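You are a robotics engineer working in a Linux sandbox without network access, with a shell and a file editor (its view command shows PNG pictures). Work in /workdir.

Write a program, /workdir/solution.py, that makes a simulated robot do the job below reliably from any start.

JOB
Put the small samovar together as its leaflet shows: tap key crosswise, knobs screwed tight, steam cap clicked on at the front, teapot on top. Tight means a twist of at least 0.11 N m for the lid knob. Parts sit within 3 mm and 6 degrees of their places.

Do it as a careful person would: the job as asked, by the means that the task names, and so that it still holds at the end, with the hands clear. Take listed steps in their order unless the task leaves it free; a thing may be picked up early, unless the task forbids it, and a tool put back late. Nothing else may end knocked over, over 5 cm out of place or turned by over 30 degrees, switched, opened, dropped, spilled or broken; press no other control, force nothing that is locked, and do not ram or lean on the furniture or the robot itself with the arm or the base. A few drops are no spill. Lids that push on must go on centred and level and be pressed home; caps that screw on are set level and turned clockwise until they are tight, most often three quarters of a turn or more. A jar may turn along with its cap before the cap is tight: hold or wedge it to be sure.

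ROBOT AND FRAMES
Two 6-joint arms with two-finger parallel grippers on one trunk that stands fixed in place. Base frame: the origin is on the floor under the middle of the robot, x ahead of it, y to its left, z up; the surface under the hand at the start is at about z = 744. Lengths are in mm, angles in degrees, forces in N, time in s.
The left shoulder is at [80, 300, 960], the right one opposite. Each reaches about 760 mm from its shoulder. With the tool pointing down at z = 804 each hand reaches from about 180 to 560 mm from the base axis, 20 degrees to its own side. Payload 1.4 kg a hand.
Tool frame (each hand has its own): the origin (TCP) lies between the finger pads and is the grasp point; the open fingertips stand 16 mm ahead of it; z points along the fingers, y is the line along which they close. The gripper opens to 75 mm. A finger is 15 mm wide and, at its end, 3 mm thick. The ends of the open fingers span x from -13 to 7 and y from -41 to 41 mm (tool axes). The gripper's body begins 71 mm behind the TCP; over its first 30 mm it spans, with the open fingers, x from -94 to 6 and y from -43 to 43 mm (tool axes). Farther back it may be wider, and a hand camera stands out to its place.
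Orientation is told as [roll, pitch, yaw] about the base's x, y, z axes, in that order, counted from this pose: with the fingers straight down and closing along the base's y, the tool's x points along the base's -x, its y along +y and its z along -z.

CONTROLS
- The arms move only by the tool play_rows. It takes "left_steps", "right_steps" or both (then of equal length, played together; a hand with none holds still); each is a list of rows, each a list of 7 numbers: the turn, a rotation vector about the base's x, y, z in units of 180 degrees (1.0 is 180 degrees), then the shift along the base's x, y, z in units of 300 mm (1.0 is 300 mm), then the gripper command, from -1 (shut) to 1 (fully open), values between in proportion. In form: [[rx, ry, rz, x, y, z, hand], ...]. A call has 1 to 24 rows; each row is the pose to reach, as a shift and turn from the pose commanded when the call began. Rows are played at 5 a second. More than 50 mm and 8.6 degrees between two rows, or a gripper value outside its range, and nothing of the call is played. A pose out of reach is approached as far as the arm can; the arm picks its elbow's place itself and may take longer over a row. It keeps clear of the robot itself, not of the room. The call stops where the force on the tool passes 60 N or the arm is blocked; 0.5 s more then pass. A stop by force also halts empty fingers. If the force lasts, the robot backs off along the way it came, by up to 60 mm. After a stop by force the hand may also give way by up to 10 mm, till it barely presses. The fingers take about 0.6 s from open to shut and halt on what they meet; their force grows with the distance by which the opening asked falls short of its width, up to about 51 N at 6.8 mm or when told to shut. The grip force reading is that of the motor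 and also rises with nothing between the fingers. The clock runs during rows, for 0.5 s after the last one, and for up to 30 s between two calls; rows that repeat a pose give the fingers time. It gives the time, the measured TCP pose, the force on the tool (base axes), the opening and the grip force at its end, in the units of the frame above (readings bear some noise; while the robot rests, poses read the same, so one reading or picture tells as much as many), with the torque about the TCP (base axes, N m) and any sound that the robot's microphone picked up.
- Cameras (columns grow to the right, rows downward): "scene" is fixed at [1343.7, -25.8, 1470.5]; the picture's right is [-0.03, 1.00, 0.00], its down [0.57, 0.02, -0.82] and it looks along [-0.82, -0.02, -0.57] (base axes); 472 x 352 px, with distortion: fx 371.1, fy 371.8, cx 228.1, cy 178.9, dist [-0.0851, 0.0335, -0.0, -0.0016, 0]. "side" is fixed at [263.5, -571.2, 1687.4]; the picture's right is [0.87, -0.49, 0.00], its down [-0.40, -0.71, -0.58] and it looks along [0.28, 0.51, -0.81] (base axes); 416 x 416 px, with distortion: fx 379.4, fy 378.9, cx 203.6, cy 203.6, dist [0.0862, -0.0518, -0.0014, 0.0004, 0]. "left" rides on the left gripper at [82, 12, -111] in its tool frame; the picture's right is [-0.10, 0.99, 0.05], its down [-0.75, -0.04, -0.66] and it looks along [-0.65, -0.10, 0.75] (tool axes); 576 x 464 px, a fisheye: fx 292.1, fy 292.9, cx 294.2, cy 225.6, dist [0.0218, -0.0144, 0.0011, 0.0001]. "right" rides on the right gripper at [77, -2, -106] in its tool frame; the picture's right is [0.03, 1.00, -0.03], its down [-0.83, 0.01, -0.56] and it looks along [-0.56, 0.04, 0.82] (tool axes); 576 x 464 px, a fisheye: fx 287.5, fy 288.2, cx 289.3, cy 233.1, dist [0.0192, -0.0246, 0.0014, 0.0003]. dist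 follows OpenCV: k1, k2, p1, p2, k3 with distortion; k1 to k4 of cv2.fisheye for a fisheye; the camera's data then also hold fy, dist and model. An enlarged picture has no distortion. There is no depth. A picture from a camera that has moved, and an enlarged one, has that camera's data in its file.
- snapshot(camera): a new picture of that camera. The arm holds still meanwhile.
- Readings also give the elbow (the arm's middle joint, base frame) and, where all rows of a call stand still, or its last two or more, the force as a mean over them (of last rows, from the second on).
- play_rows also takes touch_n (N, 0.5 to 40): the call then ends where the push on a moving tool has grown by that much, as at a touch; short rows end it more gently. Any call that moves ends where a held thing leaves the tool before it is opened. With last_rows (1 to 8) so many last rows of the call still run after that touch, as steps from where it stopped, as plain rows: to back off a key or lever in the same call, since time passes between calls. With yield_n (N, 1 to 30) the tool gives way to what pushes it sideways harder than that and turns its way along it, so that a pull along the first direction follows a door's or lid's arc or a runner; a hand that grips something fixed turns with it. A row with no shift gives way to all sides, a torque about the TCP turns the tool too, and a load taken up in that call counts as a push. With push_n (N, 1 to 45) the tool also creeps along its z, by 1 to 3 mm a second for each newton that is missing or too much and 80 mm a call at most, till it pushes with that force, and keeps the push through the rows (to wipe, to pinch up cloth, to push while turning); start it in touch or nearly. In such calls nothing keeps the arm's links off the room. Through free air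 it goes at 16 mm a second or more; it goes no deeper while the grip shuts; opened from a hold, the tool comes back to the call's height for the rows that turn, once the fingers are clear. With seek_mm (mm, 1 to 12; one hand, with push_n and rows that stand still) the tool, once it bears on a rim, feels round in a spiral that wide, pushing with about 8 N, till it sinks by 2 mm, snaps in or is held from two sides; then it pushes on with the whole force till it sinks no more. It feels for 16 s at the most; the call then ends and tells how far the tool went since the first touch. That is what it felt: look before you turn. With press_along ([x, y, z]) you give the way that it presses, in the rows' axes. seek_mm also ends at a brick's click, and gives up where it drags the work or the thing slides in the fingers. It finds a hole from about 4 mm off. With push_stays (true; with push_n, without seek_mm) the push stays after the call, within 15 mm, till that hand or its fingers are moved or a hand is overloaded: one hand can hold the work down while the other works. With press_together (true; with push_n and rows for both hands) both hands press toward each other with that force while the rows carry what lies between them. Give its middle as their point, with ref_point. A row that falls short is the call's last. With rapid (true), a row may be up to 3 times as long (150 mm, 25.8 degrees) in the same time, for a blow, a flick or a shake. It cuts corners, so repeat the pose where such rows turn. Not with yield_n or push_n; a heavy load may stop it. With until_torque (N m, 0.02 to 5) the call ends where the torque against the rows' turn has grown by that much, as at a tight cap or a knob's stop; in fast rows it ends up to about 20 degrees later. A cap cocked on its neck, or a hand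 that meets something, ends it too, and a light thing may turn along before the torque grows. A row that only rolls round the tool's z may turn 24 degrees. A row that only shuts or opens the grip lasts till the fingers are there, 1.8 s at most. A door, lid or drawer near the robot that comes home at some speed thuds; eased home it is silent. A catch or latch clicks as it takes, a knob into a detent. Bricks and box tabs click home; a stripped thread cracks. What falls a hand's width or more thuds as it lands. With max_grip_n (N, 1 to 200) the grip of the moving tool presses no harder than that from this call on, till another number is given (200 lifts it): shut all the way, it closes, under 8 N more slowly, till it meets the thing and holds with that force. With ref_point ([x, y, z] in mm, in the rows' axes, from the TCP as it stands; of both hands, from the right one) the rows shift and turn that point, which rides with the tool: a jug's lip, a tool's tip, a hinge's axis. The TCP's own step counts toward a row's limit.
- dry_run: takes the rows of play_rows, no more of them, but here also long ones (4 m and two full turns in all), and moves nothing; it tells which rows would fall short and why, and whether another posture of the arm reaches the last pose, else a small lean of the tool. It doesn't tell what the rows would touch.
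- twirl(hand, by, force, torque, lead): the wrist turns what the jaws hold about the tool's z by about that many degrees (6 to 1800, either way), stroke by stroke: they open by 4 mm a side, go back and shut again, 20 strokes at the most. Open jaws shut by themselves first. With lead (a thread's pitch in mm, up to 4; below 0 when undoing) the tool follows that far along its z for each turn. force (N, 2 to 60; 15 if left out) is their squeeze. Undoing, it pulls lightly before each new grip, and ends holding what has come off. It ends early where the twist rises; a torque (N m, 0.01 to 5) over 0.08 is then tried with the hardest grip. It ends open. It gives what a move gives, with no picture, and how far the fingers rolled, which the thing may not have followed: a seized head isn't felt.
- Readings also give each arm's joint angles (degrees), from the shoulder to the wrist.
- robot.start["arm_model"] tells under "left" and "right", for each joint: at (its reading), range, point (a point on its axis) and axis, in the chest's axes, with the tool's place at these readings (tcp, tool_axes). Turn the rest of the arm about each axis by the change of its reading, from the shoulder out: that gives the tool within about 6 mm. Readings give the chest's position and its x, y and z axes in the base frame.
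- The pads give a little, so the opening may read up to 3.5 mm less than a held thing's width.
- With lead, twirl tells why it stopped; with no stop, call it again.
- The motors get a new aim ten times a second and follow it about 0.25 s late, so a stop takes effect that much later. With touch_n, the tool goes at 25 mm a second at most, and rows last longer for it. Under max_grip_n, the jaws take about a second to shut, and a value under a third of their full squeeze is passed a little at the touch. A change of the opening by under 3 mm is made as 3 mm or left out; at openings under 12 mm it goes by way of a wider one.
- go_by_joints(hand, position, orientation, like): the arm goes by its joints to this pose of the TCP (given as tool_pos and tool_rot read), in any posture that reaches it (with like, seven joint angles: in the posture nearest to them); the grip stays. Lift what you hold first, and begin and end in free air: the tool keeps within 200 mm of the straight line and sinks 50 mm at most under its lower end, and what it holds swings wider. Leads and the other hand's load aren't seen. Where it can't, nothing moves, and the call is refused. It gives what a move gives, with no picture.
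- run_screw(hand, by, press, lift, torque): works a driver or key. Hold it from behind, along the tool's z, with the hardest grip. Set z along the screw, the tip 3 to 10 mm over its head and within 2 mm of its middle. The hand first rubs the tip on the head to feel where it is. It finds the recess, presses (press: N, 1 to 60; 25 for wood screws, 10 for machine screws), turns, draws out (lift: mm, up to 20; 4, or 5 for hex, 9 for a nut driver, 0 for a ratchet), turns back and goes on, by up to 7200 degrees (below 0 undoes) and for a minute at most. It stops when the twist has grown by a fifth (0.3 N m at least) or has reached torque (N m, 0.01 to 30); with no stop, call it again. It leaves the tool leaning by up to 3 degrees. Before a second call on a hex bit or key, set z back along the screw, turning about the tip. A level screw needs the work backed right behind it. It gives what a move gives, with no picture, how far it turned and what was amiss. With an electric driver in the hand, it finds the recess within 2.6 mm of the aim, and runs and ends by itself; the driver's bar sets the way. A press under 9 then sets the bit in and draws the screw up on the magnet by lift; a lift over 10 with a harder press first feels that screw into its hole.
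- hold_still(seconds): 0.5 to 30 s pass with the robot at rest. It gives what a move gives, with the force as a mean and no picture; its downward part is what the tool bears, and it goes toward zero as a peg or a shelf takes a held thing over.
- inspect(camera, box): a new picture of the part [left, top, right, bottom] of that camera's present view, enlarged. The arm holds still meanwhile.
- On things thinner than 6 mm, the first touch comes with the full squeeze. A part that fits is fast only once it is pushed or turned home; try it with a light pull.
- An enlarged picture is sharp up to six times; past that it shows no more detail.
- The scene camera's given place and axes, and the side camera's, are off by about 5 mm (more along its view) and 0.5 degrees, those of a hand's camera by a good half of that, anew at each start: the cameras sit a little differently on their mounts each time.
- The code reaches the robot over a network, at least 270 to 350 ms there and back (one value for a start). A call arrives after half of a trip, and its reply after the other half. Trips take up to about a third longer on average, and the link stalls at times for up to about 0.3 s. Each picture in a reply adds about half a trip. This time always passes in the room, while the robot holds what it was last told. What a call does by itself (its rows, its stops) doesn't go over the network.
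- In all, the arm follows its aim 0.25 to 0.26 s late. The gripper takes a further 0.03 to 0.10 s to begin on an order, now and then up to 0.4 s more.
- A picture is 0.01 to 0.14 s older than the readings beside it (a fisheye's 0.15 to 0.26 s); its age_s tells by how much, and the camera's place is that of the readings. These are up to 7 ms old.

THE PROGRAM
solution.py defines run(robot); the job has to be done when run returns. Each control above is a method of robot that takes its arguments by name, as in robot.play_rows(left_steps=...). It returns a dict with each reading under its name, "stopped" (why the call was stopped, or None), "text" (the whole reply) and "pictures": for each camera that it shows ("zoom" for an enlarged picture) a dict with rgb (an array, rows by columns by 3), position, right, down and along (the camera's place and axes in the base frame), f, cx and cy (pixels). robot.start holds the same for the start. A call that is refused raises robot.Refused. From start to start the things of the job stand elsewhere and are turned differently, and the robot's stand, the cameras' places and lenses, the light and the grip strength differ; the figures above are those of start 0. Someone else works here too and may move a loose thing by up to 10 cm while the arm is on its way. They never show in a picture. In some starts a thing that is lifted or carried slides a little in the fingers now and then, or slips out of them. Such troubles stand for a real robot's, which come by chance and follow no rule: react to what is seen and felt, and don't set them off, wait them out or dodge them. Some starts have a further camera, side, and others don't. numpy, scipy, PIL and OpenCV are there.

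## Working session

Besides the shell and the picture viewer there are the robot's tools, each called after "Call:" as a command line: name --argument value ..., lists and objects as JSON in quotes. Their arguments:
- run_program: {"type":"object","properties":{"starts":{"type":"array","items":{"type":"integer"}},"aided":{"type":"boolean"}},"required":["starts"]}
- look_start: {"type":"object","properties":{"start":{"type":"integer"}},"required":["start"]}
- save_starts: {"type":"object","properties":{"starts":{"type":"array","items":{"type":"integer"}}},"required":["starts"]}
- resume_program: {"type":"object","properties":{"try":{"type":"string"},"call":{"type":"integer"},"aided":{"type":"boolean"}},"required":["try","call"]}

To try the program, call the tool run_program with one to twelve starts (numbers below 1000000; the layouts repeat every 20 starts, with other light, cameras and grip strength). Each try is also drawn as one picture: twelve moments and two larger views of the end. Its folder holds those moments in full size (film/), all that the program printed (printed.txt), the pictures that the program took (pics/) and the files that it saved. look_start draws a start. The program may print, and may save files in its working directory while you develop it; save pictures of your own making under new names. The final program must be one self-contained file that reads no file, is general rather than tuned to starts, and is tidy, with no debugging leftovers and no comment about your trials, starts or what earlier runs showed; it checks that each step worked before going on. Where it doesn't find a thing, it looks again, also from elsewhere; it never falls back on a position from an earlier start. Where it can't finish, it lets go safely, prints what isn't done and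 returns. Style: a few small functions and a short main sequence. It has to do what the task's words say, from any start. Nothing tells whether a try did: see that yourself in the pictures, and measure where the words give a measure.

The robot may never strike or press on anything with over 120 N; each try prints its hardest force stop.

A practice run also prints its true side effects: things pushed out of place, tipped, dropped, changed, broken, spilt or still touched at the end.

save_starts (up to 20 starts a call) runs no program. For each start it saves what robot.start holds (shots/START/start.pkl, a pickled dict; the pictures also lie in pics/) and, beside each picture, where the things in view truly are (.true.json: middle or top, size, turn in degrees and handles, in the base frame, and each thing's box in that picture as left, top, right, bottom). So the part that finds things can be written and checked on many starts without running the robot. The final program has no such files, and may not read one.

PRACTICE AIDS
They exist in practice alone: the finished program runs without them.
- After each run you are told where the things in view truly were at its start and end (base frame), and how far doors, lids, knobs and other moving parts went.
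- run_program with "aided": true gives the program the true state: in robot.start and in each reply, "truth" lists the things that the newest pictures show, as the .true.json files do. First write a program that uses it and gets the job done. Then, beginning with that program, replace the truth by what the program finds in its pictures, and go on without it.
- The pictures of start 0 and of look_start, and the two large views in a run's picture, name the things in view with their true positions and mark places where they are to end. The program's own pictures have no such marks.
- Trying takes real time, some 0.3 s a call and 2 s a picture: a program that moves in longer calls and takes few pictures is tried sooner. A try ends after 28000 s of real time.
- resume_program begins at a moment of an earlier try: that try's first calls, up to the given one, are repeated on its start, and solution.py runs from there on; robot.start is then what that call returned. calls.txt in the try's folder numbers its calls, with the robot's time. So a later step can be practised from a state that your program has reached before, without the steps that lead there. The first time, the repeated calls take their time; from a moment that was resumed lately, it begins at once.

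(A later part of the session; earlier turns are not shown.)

```bash
cd /workdir && wc src/* && cat tools/build.sh && cat src/e_world.py src/f_plan.py
```

```text
  256  1201  9792 src/a_geometry.py
   12    66   478 src/b_dev.py
  288  2016 15130 src/c_vision.py
  229  1552 11803 src/d_arm.py
  185  1399 10763 src/e_world.py
  248  1843 13744 src/f_plan.py
  196  1266  9988 src/g_sight.py
  439  2277 17959 src/h_steps.py
 1853 11620 89657 total
#!/bin/bash
# usage: build.sh [dev tail file]
cd /workdir
cat src/a_geometry.py src/b_dev.py src/c_vision.py src/d_arm.py $(ls src/[e-z]_*.py 2>/dev/null) "$@" > solution.py
python -c "import solution"


# ---------------------------------------------------------------- things and where they are

BOARD_TOP = 9.0
TINTS = {"brass": lambda r, g, b: b < 0.62 * r,
         "dark": lambda r, g, b: (g < 125) & (b > 0.55 * r) & (b < 1.35 * r + 8),
         "white": lambda r, g, b: (g > 70) & (b > 0.55 * r) & (b < 1.3 * r),
         "blue": lambda r, g, b: (b > 1.1 * r + 8) & (b > g)}


class Grip:
    """A way to take a thing: at some height and way out from its axis, where it has some width, from some turns about
    the axis. cost tells how far the grip is shunned, seat_cost how much more so at the seat."""

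    def __init__(self, height, width, turns=range(0, 360, 10), out=0.0, cost=0.0, seat_cost=0.0, when_upright=True):
        self.point, self.width, self.turns = (out, 0, height), width, turns
        self.cost, self.seat_cost, self.when_upright = cost, seat_cost, when_upright


class Thing:
    """A thing on the table.

    period: the turn after which it looks the same, 0 if it is round; tilts: the ways it may lie; home: where to look
    first; parent and seat: its place in the finished samovar; depth: how far it sinks into that place.
    """

    def __init__(self, name, shape, tint, period=0, tilts=(0,), home=None, grips=(), parent=None, seat=None, depth=0.0):
        self.name, self.shape, self.tint, self.period, self.tilts, self.home = name, shape, tint, period, tilts, home
        self.grips, self.parent, self.seat, self.depth = grips, parent, seat, depth
        self.pose, self.sure, self.seated, self.tight, self.done = None, False, False, False, False
        self.last_near, self.not_at, self.failures, self.turned = [], [], 0, 0
        self.squeeze, self.weight = 30.0, 0.15  # N
        self.rest = 0.0  # how far over its seat it is let go
        self.fastens, self.loose_fit, self.turn_tolerance, self.shift_tolerance = False, False, 3.5, np.inf
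        self.pad_depths, self.viewing_lean, self.tilts_after_fall = (9, 13) if len(tilts) > 1 else (9,), 50, tilts
        self.skews = {0: 0}  # the turns with which it may be set into its seat, to be straightened there, and their costs

    @property
    def centre(self):
        return apply(self.pose, self.shape.centre)

    @property
    def goal(self):
        return self.parent.pose @ self.seat

    def lose(self, place):
        """Notes that it has gone missing near a place."""
        self.pose, self.seated, self.sure, self.turned, self.last_near = None, False, False, 0, [place]

    def slip(self, place):
        """Notes that it has fallen from a place. Over its seat, it may have dropped into it."""
        self.lose(place)
        self.tilts = self.tilts_after_fall
        if norm((place - self.goal[:3, 3])[:2]) < 12:
            self.pose, self.seated = self.goal, True

    def unspun(self, T, before):
        """A new pose; if the thing is round, without a turn about its axis from the pose before."""
        return T if self.period else pose(swing(before[:3, 2], T[:3, 2]) @ before[:3, :3], T[:3, 3])

    def resting(self, tilt, turn, place):
        """Its pose when it lies on a surface with its middle over a place."""
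        R = rot(turn * UP) @ rot([tilt, 0, 0])
        middle = R @ self.shape.core.centre
        return pose(R, place - np.r_[middle[:2], (self.shape.corners @ R[2]).min() * (tilt > 0)])


class Bench:
    """The robot, the table's height and all things on the table."""

    def __init__(self, robot):
        self.robot, self.level, self.rng = robot, 744.0, np.random.default_rng(0)
        self.sounds = []
        self.arms = [Arm(robot, hand, self.sounds) for hand in HANDS]
        self.fixed = {name: Lens(data) for name, data in robot.start["pictures"].items() if name not in HANDS}
        self.views = {}
        self.body = Thing("samovar", BODY, "brass", 360)
        left, right = self.boards = [Thing("lid board", RING_BOARD, "blue", 360), Thing("teapot board", BOARD, "blue", 180)]
        flats = range(15, 360, 30)
        key_grips = [Grip(43, 6, (0, 180)), Grip(43, 33, (90, 270)),
                     *[Grip(11, 11.8, (turn, turn + 180), when_upright=False) for turn in range(60, 121, 15)]]
        pot_grips = [Grip(33, 7.4, [180], 57), Grip(33, 7.4, [0], 57, 1, 25), Grip(58.5, 47, flats, 0, 5, 9)]
        self.key = Thing("tap key", KEY, "brass", 180, (0, 100, 118), left, key_grips, self.body, shift(0, -102.1, 66), 20)
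        self.lid = Thing("lid", LID, "brass", 360, (0,), left, [Grip(24, 49, flats)], self.body, shift(z=146.3), 53)
        self.knobs = [Thing(f"lid knob {k + 1}", KNOB, "dark", 0, (0, 90), left, [Grip(24, 22.6)],
                            self.lid, shift(x, 0, 13), 10) for k, x in enumerate((-52.6, 52.6))]
        self.cap = Thing("steam cap", CAP, "brass", 0, (0, 90), right, [Grip(11, 18.7)], self.lid, shift(0, -48, 13), 8)
        self.crown = Thing("crown", CROWN, "brass", 0, (0,), right, [Grip(32, 72), Grip(8, 49.4, when_upright=False)],
                           self.lid, shift(z=30.5), 23)
        self.pot = Thing("teapot", POT, "white", 360, (0,), right, pot_grips, self.lid, shift(z=61.5), 7)
        self.pot_lid = Thing("teapot lid", POT_LID, "white", 0, (0, 127), right, [Grip(24.5, 14.8)], self.pot, shift(z=53.5), 7)
        for small, rest in zip((*self.knobs, self.cap), (3.0, 3.0, 1.7)):
            small.fastens, small.squeeze, small.rest = True, 200.0, rest
        for loose in (self.crown, self.pot, self.pot_lid):
            loose.loose_fit, loose.rest = True, 1.5
        self.lid.weight, self.crown.weight, self.pot.weight = 1.7, 0.5, 0.9
        self.lid.turn_tolerance, self.crown.shift_tolerance, self.pot.shift_tolerance = 2.2, 1.8, 1.8
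        for skew in (30, 60, 90, -60, -30):
            self.key.skews[skew], self.pot.skews[skew], self.pot.skews[-skew] = 12, 3 + abs(skew) / 30, 3 + abs(skew) / 30
        self.key.viewing_lean, self.lid.viewing_lean, self.pot.viewing_lean = 130, 60, 45
        self.crown.tilts_after_fall, self.pot.tilts_after_fall = (0, 68, 180), (0, 63, 90, 125, 180)
        self.parts = [self.key, self.lid, *self.knobs, self.cap, self.crown, self.pot, self.pot_lid]

    @property
    def clicked(self):
        """Whether the steam cap was heard to snap on, and not to pop off again."""
        return self.sounds[-1:] == ["snap"]

    def holder(self, thing):
        return next((arm for arm in self.arms if arm.held is thing), None)

    def standing(self, but=()):
        """The things whose places are known and that no hand holds."""
        return [t for t in (self.body, *self.boards, *self.parts)
                if t.pose is not None and t not in but and not self.holder(t)]

    def obstacles(self, but=(), with_boards=True):
        """Shapes and poses of the things that the arms keep clear of."""
        found = [(t.shape, t.pose) for t in self.standing(but) if with_boards or t not in self.boards]
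        found += [(t.shape, t.goal) for t in self.parts if t.pose is None and t.last_near]
        if not with_boards and self.boards[0].pose is not None:
            found.append((RING, self.boards[0].pose))
        return found

    def free_places(self, thing, count=5):
        """Points near a thing, on or between the boards, that are far from all other things and from the boards' edges."""
        grid = thing.centre + [(x, y, 0) for x in range(-180, 181, 15) for y in range(-180, 181, 15)]
        grid[:, 2] = [self.floor(p) for p in grid]
        flat = [all(self.floor(p + step) == p[2] for step in 36 * np.r_[np.eye(2, 3), -np.eye(2, 3)]) for p in grid]
        table = ConvexHull(np.vstack([apply(t.pose, t.shape.core.corners)[:, :2] for t in self.standing(self.parts)])).equations
        inside = (grid[:, :2] @ table[:, :2].T + table[:, 2]).max(1) < -30
        grid = grid[np.array(flat) & inside & (abs(grid[:, 0] - 420) < 130)]
        low, high = (np.min([shape.distance(apply(inv(T), grid + height * UP), reach)
                             for shape, T in self.obstacles([thing], with_boards=False)], 0)
                     for height, reach in ((15, 60), (130, 110)))
        merit, places = low + 0.7 * high - 0.15 * norm(grid - thing.centre, axis=1), []
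        for point in grid[np.argsort(-merit)]:
            if len(places) < count and all(norm(point - p) > 45 for p in places):
                places.append(point)
        return places

    def floor(self, point):
        """The height of the board or table under a point."""
        on_board = any((abs(apply(inv(b.pose), [*point[:2], self.level])[:2]) < [105, 135]).all()
                       for b in self.boards if b.pose is not None)
        return self.level + BOARD_TOP * on_board

    def grounded(self, thing, T, eye):
        """A pose moved along the line of sight till the thing rests on what is under it."""
        line = apply(T, thing.shape.centre) - eye
        drop = self.floor(eye + line) - apply(T, thing.shape.corners)[:, 2].min()
        return shift(*(line * drop / line[2])) @ T if thing.grips else T

    def update(self, thing, T):
        """Notes a thing's new pose; the parts that sit on it go along."""
        for part in self.parts:
            if part.seated and part.parent is thing:
                self.update(part, T @ inv(thing.pose) @ part.pose)
        thing.pose = T

    def stack(self, thing):
        """The other things that make up the samovar, if this one is part of it."""
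        members = [self.body] + [part for part in self.parts if part.seated]
        return [t for t in self.standing([thing]) if t in members and thing in members]

    def figure(self, thing):
        """The shape of a thing with the parts that are fast on it, hidden in part by the rest of the samovar."""
        plain, marks, bulk = list(thing.shape.plain), list(thing.shape.marked), []
        for other in self.stack(thing):
            solids = [Placed(solid, inv(thing.pose) @ other.pose) for solid in other.shape.solids]
            shown = (other.done or other.tight) and other.parent is thing is self.lid
            (bulk if not shown else plain if other is self.crown else marks).extend(solids)
        shape = Shape(*plain, marks=marks, bulk=bulk)
        for whole, own in ((shape, thing.shape), (shape.core, thing.shape.core)):
            whole.centre, whole.radius = own.centre, own.radius
        return shape

    def blocked(self, picture, thing):
        """The picture, told which loose things may hide this one."""
        view = copy.copy(picture)
        view.blockers = picture.blockers + [(a.held.shape, a.pose @ a.hold) for a in self.arms if a.held not in (None, thing)]
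        view.riders = len(view.blockers)
        view.blockers += [(t.shape, t.pose) for t in self.standing([thing, *self.boards, *self.stack(thing)])]
        return view


# ---------------------------------------------------------------- planning

LEANS = np.r_[-130:-70:10, -70:80:5, 80:131:10]
PLAY = 14.0
FREE_THREAD = 1050  # degrees by which a knob runs down its stud before it may come tight
TRUNK = Shape(box((-130, 165), (-420, 420), (875, 920)), box((-130, 150), (-120, 120), (600, 880)),
              rod((0, 0, 900), (0, 0, 1500), 45), *[rod((60, y, 900), (60, y, 1020), 55) for y in (-300, 300)])


@lru_cache(None)
def hand_balls(opening):
    """Rows of (x, y, z, radius) that cover the hand, with a margin that grows away from the fingertips."""
    balls = [(-44, 0, z, 35) for z in (-100, -133, -166)] + [(x, 5, -122, 12) for x in (0, 25, 50, 70)] + [(88, 5, -116, 21)]
    balls += [(x, y * max(27, opening / 2 + 5), -69, 19) for x in (-78, -44, -10) for y in (-1, -0.33, 0.33, 1)]
    for z, back, thick, count in [(14, -7, 3, 3), (8, -12, 4, 3), (0, -19, 5, 4), (-13, -30, 7, 4), (-28, -47, 12, 4),
                                  (-46, -80, 19, 5)]:
        balls += [(x, side * (opening + thick) / 2, z, thick / 2)
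                  for x in np.linspace(back + thick / 2, 5.5 - thick / 2, count) for side in (-1, 1)]
    balls = np.array(balls, float)
    balls[:, 3] += 0.03 * norm(balls[:, :3], axis=1)
    return balls


def distance_of(points, radii, obstacles):
    """For each row of balls: how far the nearest one is from the obstacles, up to 30 mm."""
    result = np.full(points.shape[:2], 30.0)
    for shape, T in obstacles:
        near = np.nonzero(norm(points - apply(T, shape.centre), axis=2) < shape.radius + 30 + radii)
        if len(near[0]):
            distance = shape.distance(apply(inv(T), points[near]), 75) - radii[near[1]]
            result[near] = np.minimum(result[near], distance)
    return result.min(1)


def clearance(bench, arm, poses, opening, obstacles, load=None):
    """For each tool pose: how far the arm and its load keep from the obstacles and the trunk, and how far from the table."""
    obstacles = obstacles + [(TRUNK, shift(*arm.offset))]
    balls = hand_balls(round(opening))
    if load:
        balls = np.vstack([balls, np.c_[apply(arm.hold, load.shape.balls[:, :3]), load.shape.balls[:, 3]]])
    points = balls[:, :3] @ poses[:, :3, :3].transpose(0, 2, 1) + poses[:, None, :3, 3]
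    links = [[0.75, 0.25, 0], [0.5, 0.5, 0], [0.25, 0.75, 0], [0, 1, 0], [0, 0.5, 0.5]] @ posture(arm.base, poses)[1]
    points, radii = np.concatenate([points, links], 1), np.r_[balls[:, 3], np.full(5, 42.0)]
    return np.c_[distance_of(points, radii, obstacles), (points[..., 2] - radii).min(1) - bench.level]


def route(bench, arm, goal):
    """A clear path from the tool to a goal, through poses drawn at random where the straight way is barred."""
    obstacles, rng = bench.obstacles(), bench.rng
    if arm.held is bench.key and not bench.lid.seated:
        obstacles.append((Shape(rod((0, 0, 100), (0, 0, 500), 50)), bench.body.pose))

    def apart(poses, T):
        cosine = ((poses[..., :3, :3] * T[:3, :3]).sum((-1, -2)) - 1) / 2
        return np.hypot(norm(poses[..., :3, 3] - T[:3, 3], axis=-1), 120 * np.arccos(np.clip(cosine, -1, 1)))

    def margins(poses):
        return np.c_[clearance(bench, arm, poses, arm.opening, obstacles, arm.held), posture(arm.base, poses)[0]]

    def free(poses, care):
        near_ends = [m - 1.5 + care * apart(poses, T)[:, None] * [0.12, 0.25, 0.02] for m, T in zip(at_ends, ends)]
        return (margins(poses) >= np.minimum(np.minimum(*near_ends), care * np.array([18, 75, 4]))).all(1)

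    def drawn():
        T, spread = straight[int(np.clip(rng.uniform(-0.3, 1.3), 0, 0.999) * len(straight))], rng.uniform(15, 110)
        at = T[:3, 3] + spread * (rng.normal(size=3) + 0.7 * UP)
        if rng.random() < 0.3:
            return aimed(heading(at - arm.base) + rng.normal(0, 25), rng.uniform(10, 70), at)
        return pose(T[:3, :3] @ rot([0, rng.normal(0, 0.2 * spread), 0]), at)

    ends = np.array([arm.pose, goal])
    at_ends, straight = margins(ends), glide(ends, arm.base)
    if free(straight, 1).all():
        return straight
    for count, care in ((150, 1), (500, 1), (500, 0.4)):
        nodes = np.array([drawn() for _ in range(count)])
        nodes = np.concatenate([ends, nodes[free(nodes, care)]])
        to_go, queue, reached = apart(nodes, goal), [(0.0, 0.0, 0, [])], set()
        for _ in range(5 * count):
            while queue and queue[0][2] in reached:
                heapq.heappop(queue)
            if not queue:
                break
            _, length, k, before = heapq.heappop(queue)
            if before and not free(glide(nodes[[before[-1], k]], arm.base, 12, 5), care).all():
                continue
            if k == 1:
                return glide(nodes[before + [k]], arm.base)
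            reached.add(k)
            for i, step in enumerate(apart(nodes, nodes[k])):
                heapq.heappush(queue, (length + step + 1.3 * to_go[i], length + step, i, before + [k]))
    raise Trouble("no clear way for the arm")


@lru_cache(None)
def grasps(thing):
    """A table of the kinds of grasp, and for each kind the tool's poses in the thing's frame."""
    kinds, poses, count = [], [], max(len(grip.turns) for grip in thing.grips)
    for grip, depth, lean in itertools.product(thing.grips, thing.pad_depths, LEANS):
        cost = grip.cost + min(((lean - 25) / 40) ** 2, 4) + (depth - thing.pad_depths[0]) / 3
        kinds.append((grip.width, lean, cost, grip.seat_cost + (max(lean - thing.viewing_lean, 0) / 10) ** 2, grip.when_upright))
        poses.append([aimed(turn, lean, grip.point) @ shift(1.5, 0, -depth) for turn in np.resize(grip.turns, count)])
    middle = thing.shape.core.centre  # lying, it may also be taken by its two ends
    for side, extra in itertools.product((-90, 90), range(0, 360 // count, 15)):
        kinds.append((2 * middle[2], 90, 4, 0, False))
        poses.append([spin(turn + extra) @ pose(rot([side, 0, 0]) @ DOWN, middle) @ shift(1.5, 0, -10)
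                      for turn in range(0, 360, 360 // count)])
    return np.rec.fromrecords(kinds, names="width, lean, cost, seat_cost, when_upright"), np.array(poses)


def backed_off(T, width, distance):
    """Tool poses drawn back from a grasp: sideways where the thing leaves the fingers no play, else up and back."""
    way = UP - T[..., :3, 2] if width + PLAY / 2 < WIDE_OPEN else 0.5 * UP + unit(T[..., :3, 0] * [1, 1, 0])
    T = T.copy()
    T[..., :3, 3] += distance * unit(way)
    return T


def vantage(T, width):
    """The tool poses from which a hand looks at a thing before and after a grasp."""
    return raised(backed_off(T, width, 55), 15)


def awkwardness(bench, arm, thing, T, tools, width, rise):
    """How awkward it is to come to a thing at pose T, or to raise it from there, with each of some tool poses."""
    stops = np.stack([tools, backed_off(tools, width, 22), vantage(tools, width), raised(tools, rise)], 1)
    room = posture(arm.base, stops)[0].min(1)
    floor = min(apply(T, thing.shape.corners)[:, 2].min(), bench.level + BOARD_TOP) - bench.level
    opening, cost = min(width + PLAY, WIDE_OPEN), np.full(len(tools), np.inf)
    usable = np.flatnonzero((room > 3) & (abs(tools[:, 2, 1]) < 0.6))
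    usable = usable[clearance(bench, arm, tools[usable], opening, [])[:, 1] > floor - 1]
    if len(usable):
        others = bench.obstacles([thing])
        near = clearance(bench, arm, tools[usable], opening, others + [(thing.shape, T)]) - [0, floor - 2]
        usable, near = usable[near.min(1) > -4], near.min(1)[near.min(1) > -4]
        far = clearance(bench, arm, stops[usable, 1:].reshape(-1, 4, 4), opening, others)[:, 0].reshape(-1, 3)
        clear = np.minimum(near, (far - [1, 6, 1]).min(1))
        sideways = wrap(heading(tools[usable, :3, 1].T) - 90 - heading(T[:3, 3] - arm.base))
        cost[usable] = (np.maximum(20 - room[usable], 0) / 11) ** 2 + (np.maximum(5 - clear, 0) / 3) ** 2 + (sideways / 90) ** 2
        spot, eyes = apply(T, (thing.depth + 3) * UP), (tools[usable] @ arm.mount)[:, None, :3, 3]
        sight = spot + np.linspace(0.2, 0.8, 9)[:, None] * (eyes - spot)
        cost[usable] += np.clip((8 - distance_of(sight, np.zeros(9), others)) / 4, 0, 4)
    return cost


def grasp_costs(bench, thing, T, rise):
    """The awkwardness of each grasp of a thing at pose T, by arm, kind and turn."""
    kinds, poses = grasps(thing)
    costs = np.full((2, *poses.shape[:2]), np.inf)
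    widths = set(kinds.width[kinds.when_upright | (T[2, 2] < 0.98)])
    for (k, arm), width in itertools.product(enumerate(bench.arms), widths):
        tools = T @ poses[kinds.width == width]
        cost = awkwardness(bench, arm, thing, T, tools.reshape(-1, 4, 4), width, rise)
        costs[k, kinds.width == width] = cost.reshape(tools.shape[:2])
    return costs


class Move:
    """One carrying of a thing: the arm, its grasp and the grasp's width, and the stopover it leads to, if any."""

    def __init__(self, bench, thing, taking, leaving, stopover=None):
        kinds, poses = grasps(thing)
        costs = taking + (leaving if thing.period == 360 else leaving.min(2, keepdims=True)) + kinds.cost[:, None]
        costs = costs + thing.failures * np.random.default_rng(thing.failures).uniform(0, 2, (2, len(kinds), 1))
        arm, kind, turn = np.unravel_index(costs.argmin(), costs.shape)
        self.cost, self.arm, self.grasp, self.width = costs.min(), bench.arms[arm], poses[kind, turn], kinds.width[kind]
        self.lean, self.stopover = kinds.lean[kind], stopover


def stopovers(bench, thing):
    """Poses in which a thing may be set down for a new grasp."""
    standing, balls = thing.pose[2, 2] > 0.98, thing.shape.balls
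    middle = apply(thing.pose, thing.shape.core.centre)
    places = [np.r_[middle[:2], bench.floor(middle)]] if standing and thing.period == 360 else bench.free_places(thing)
    poses = [thing.resting(0, turn, place) for place in places for turn in range(0, thing.period or 1, 30)]
    if not standing:
        poses += [thing.resting(tilt, turn, place) for tilt in thing.tilts[1:2] for place in places[:3] for turn in range(0, 360, 30)]
    others = bench.obstacles([thing], with_boards=False)
    return [T for T in poses if distance_of(apply(T, balls[:, :3])[None], balls[:, 3], others)[0] > 3]


def plan(bench, thing):
    """The next move of a part: to its seat, or to the first of up to two stopovers if no one grasp suits both ends."""
    def cheapest(costs, stops):
        moves = [Move(bench, thing, costs, there + onward + 3, T) for T, there, onward in stops]
        return min([Move(bench, thing, costs, seating)] + moves, key=lambda move: move.cost)

    taking = grasp_costs(bench, thing, thing.pose, 30)
    seating = np.min([grasp_costs(bench, thing, thing.goal @ spin(skew), thing.depth + 25) + cost
                      for skew, cost in thing.skews.items()], 0) + grasps(thing)[0].seat_cost[:, None]
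    best = cheapest(taking, [])
    if best.cost > 7:
        stops = [(T, grasp_costs(bench, thing, T, 30), np.inf) for T in stopovers(bench, thing)]
        for _ in range(2):
            stops = [(T, there, cheapest(there, [s for s in stops if s[2] < 40]).cost) for T, there, _ in stops]
        best = cheapest(taking, stops)
    return best


def plan_turn(bench, thing, turn=0):
    """The grasp by which a seated part is best turned a little."""
    costs = np.maximum(*(grasp_costs(bench, thing, thing.pose @ spin(angle), 0) for angle in (0, turn)))
    return Move(bench, thing, costs, np.zeros_like(costs))


def plan_sweep(bench, key):
    """The grasp that would take the key by its faces if it stood crosswise, opened wide enough for it as it stands."""
    kinds, (thin, wide) = grasps(key)[0], (grip.width for grip in key.grips[:2])
    costs = grasp_costs(bench, key, key.goal, 0) + 99 * ((kinds.width > thin) | (kinds.lean < 25))[:, None]
    move = Move(bench, key, costs, np.zeros_like(costs))
    move.grasp, move.width = spin(gap(key.pose, key.goal)[5]) @ move.grasp, wide
    return move


def steadying(bench, thing, force):
    """A push on a part that points into the samovar's foot, so that it keeps the samovar from sliding and tipping."""
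    return force * unit(0.3 * (bench.body.pose[:3, 3] - thing.centre) - 130 * UP)


def pressing_costs(bench, thing, force):
    """The awkwardness of each grasp of a seated part, with how far the joints give way when it is pressed."""
    costs = grasp_costs(bench, thing, thing.pose, 0)
    for k, kind, turn in np.argwhere(costs < 30):
        base, tool = bench.arms[k].base, thing.pose @ grasps(thing)[1][kind, turn]
        angles = yielding(base, tool, thing.centre, steadying(bench, thing, force))
        room = posture(base, bent(base, tool, angles - bench.arms[k].slack))[0]
        costs[k, kind, turn] += (4 * norm(angles) / force) ** 2 + max(8 - room, 0)
    return costs


def plan_strokes(bench, knob):
    """The grasp from which a knob is best turned clockwise, with the angle of a stroke. The last strokes are short."""
    last, moves = knob.turned >= FREE_THREAD, []
    costs = pressing_costs(bench, knob, 18) if last else grasp_costs(bench, knob, knob.pose, 0)
    for sweep in (40, 60, 90, 120, 150):
        ahead = [np.roll(costs, k, 2) for k in range(sweep // 10 + 1 + last)]
        along = 0.7 * costs + np.mean(ahead, 0) + 0.3 * np.max(ahead, 0) + (100 if last else 360) / sweep
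        moves.append(Move(bench, knob, along, np.zeros_like(costs)))
        moves[-1].sweep = sweep
    return min(moves, key=lambda move: move.cost)


def plan_press(bench, cap):
    """The grasp in which the cap is best pressed hard."""
    costs = pressing_costs(bench, cap, 40)
    return Move(bench, cap, costs, np.zeros_like(costs))
```

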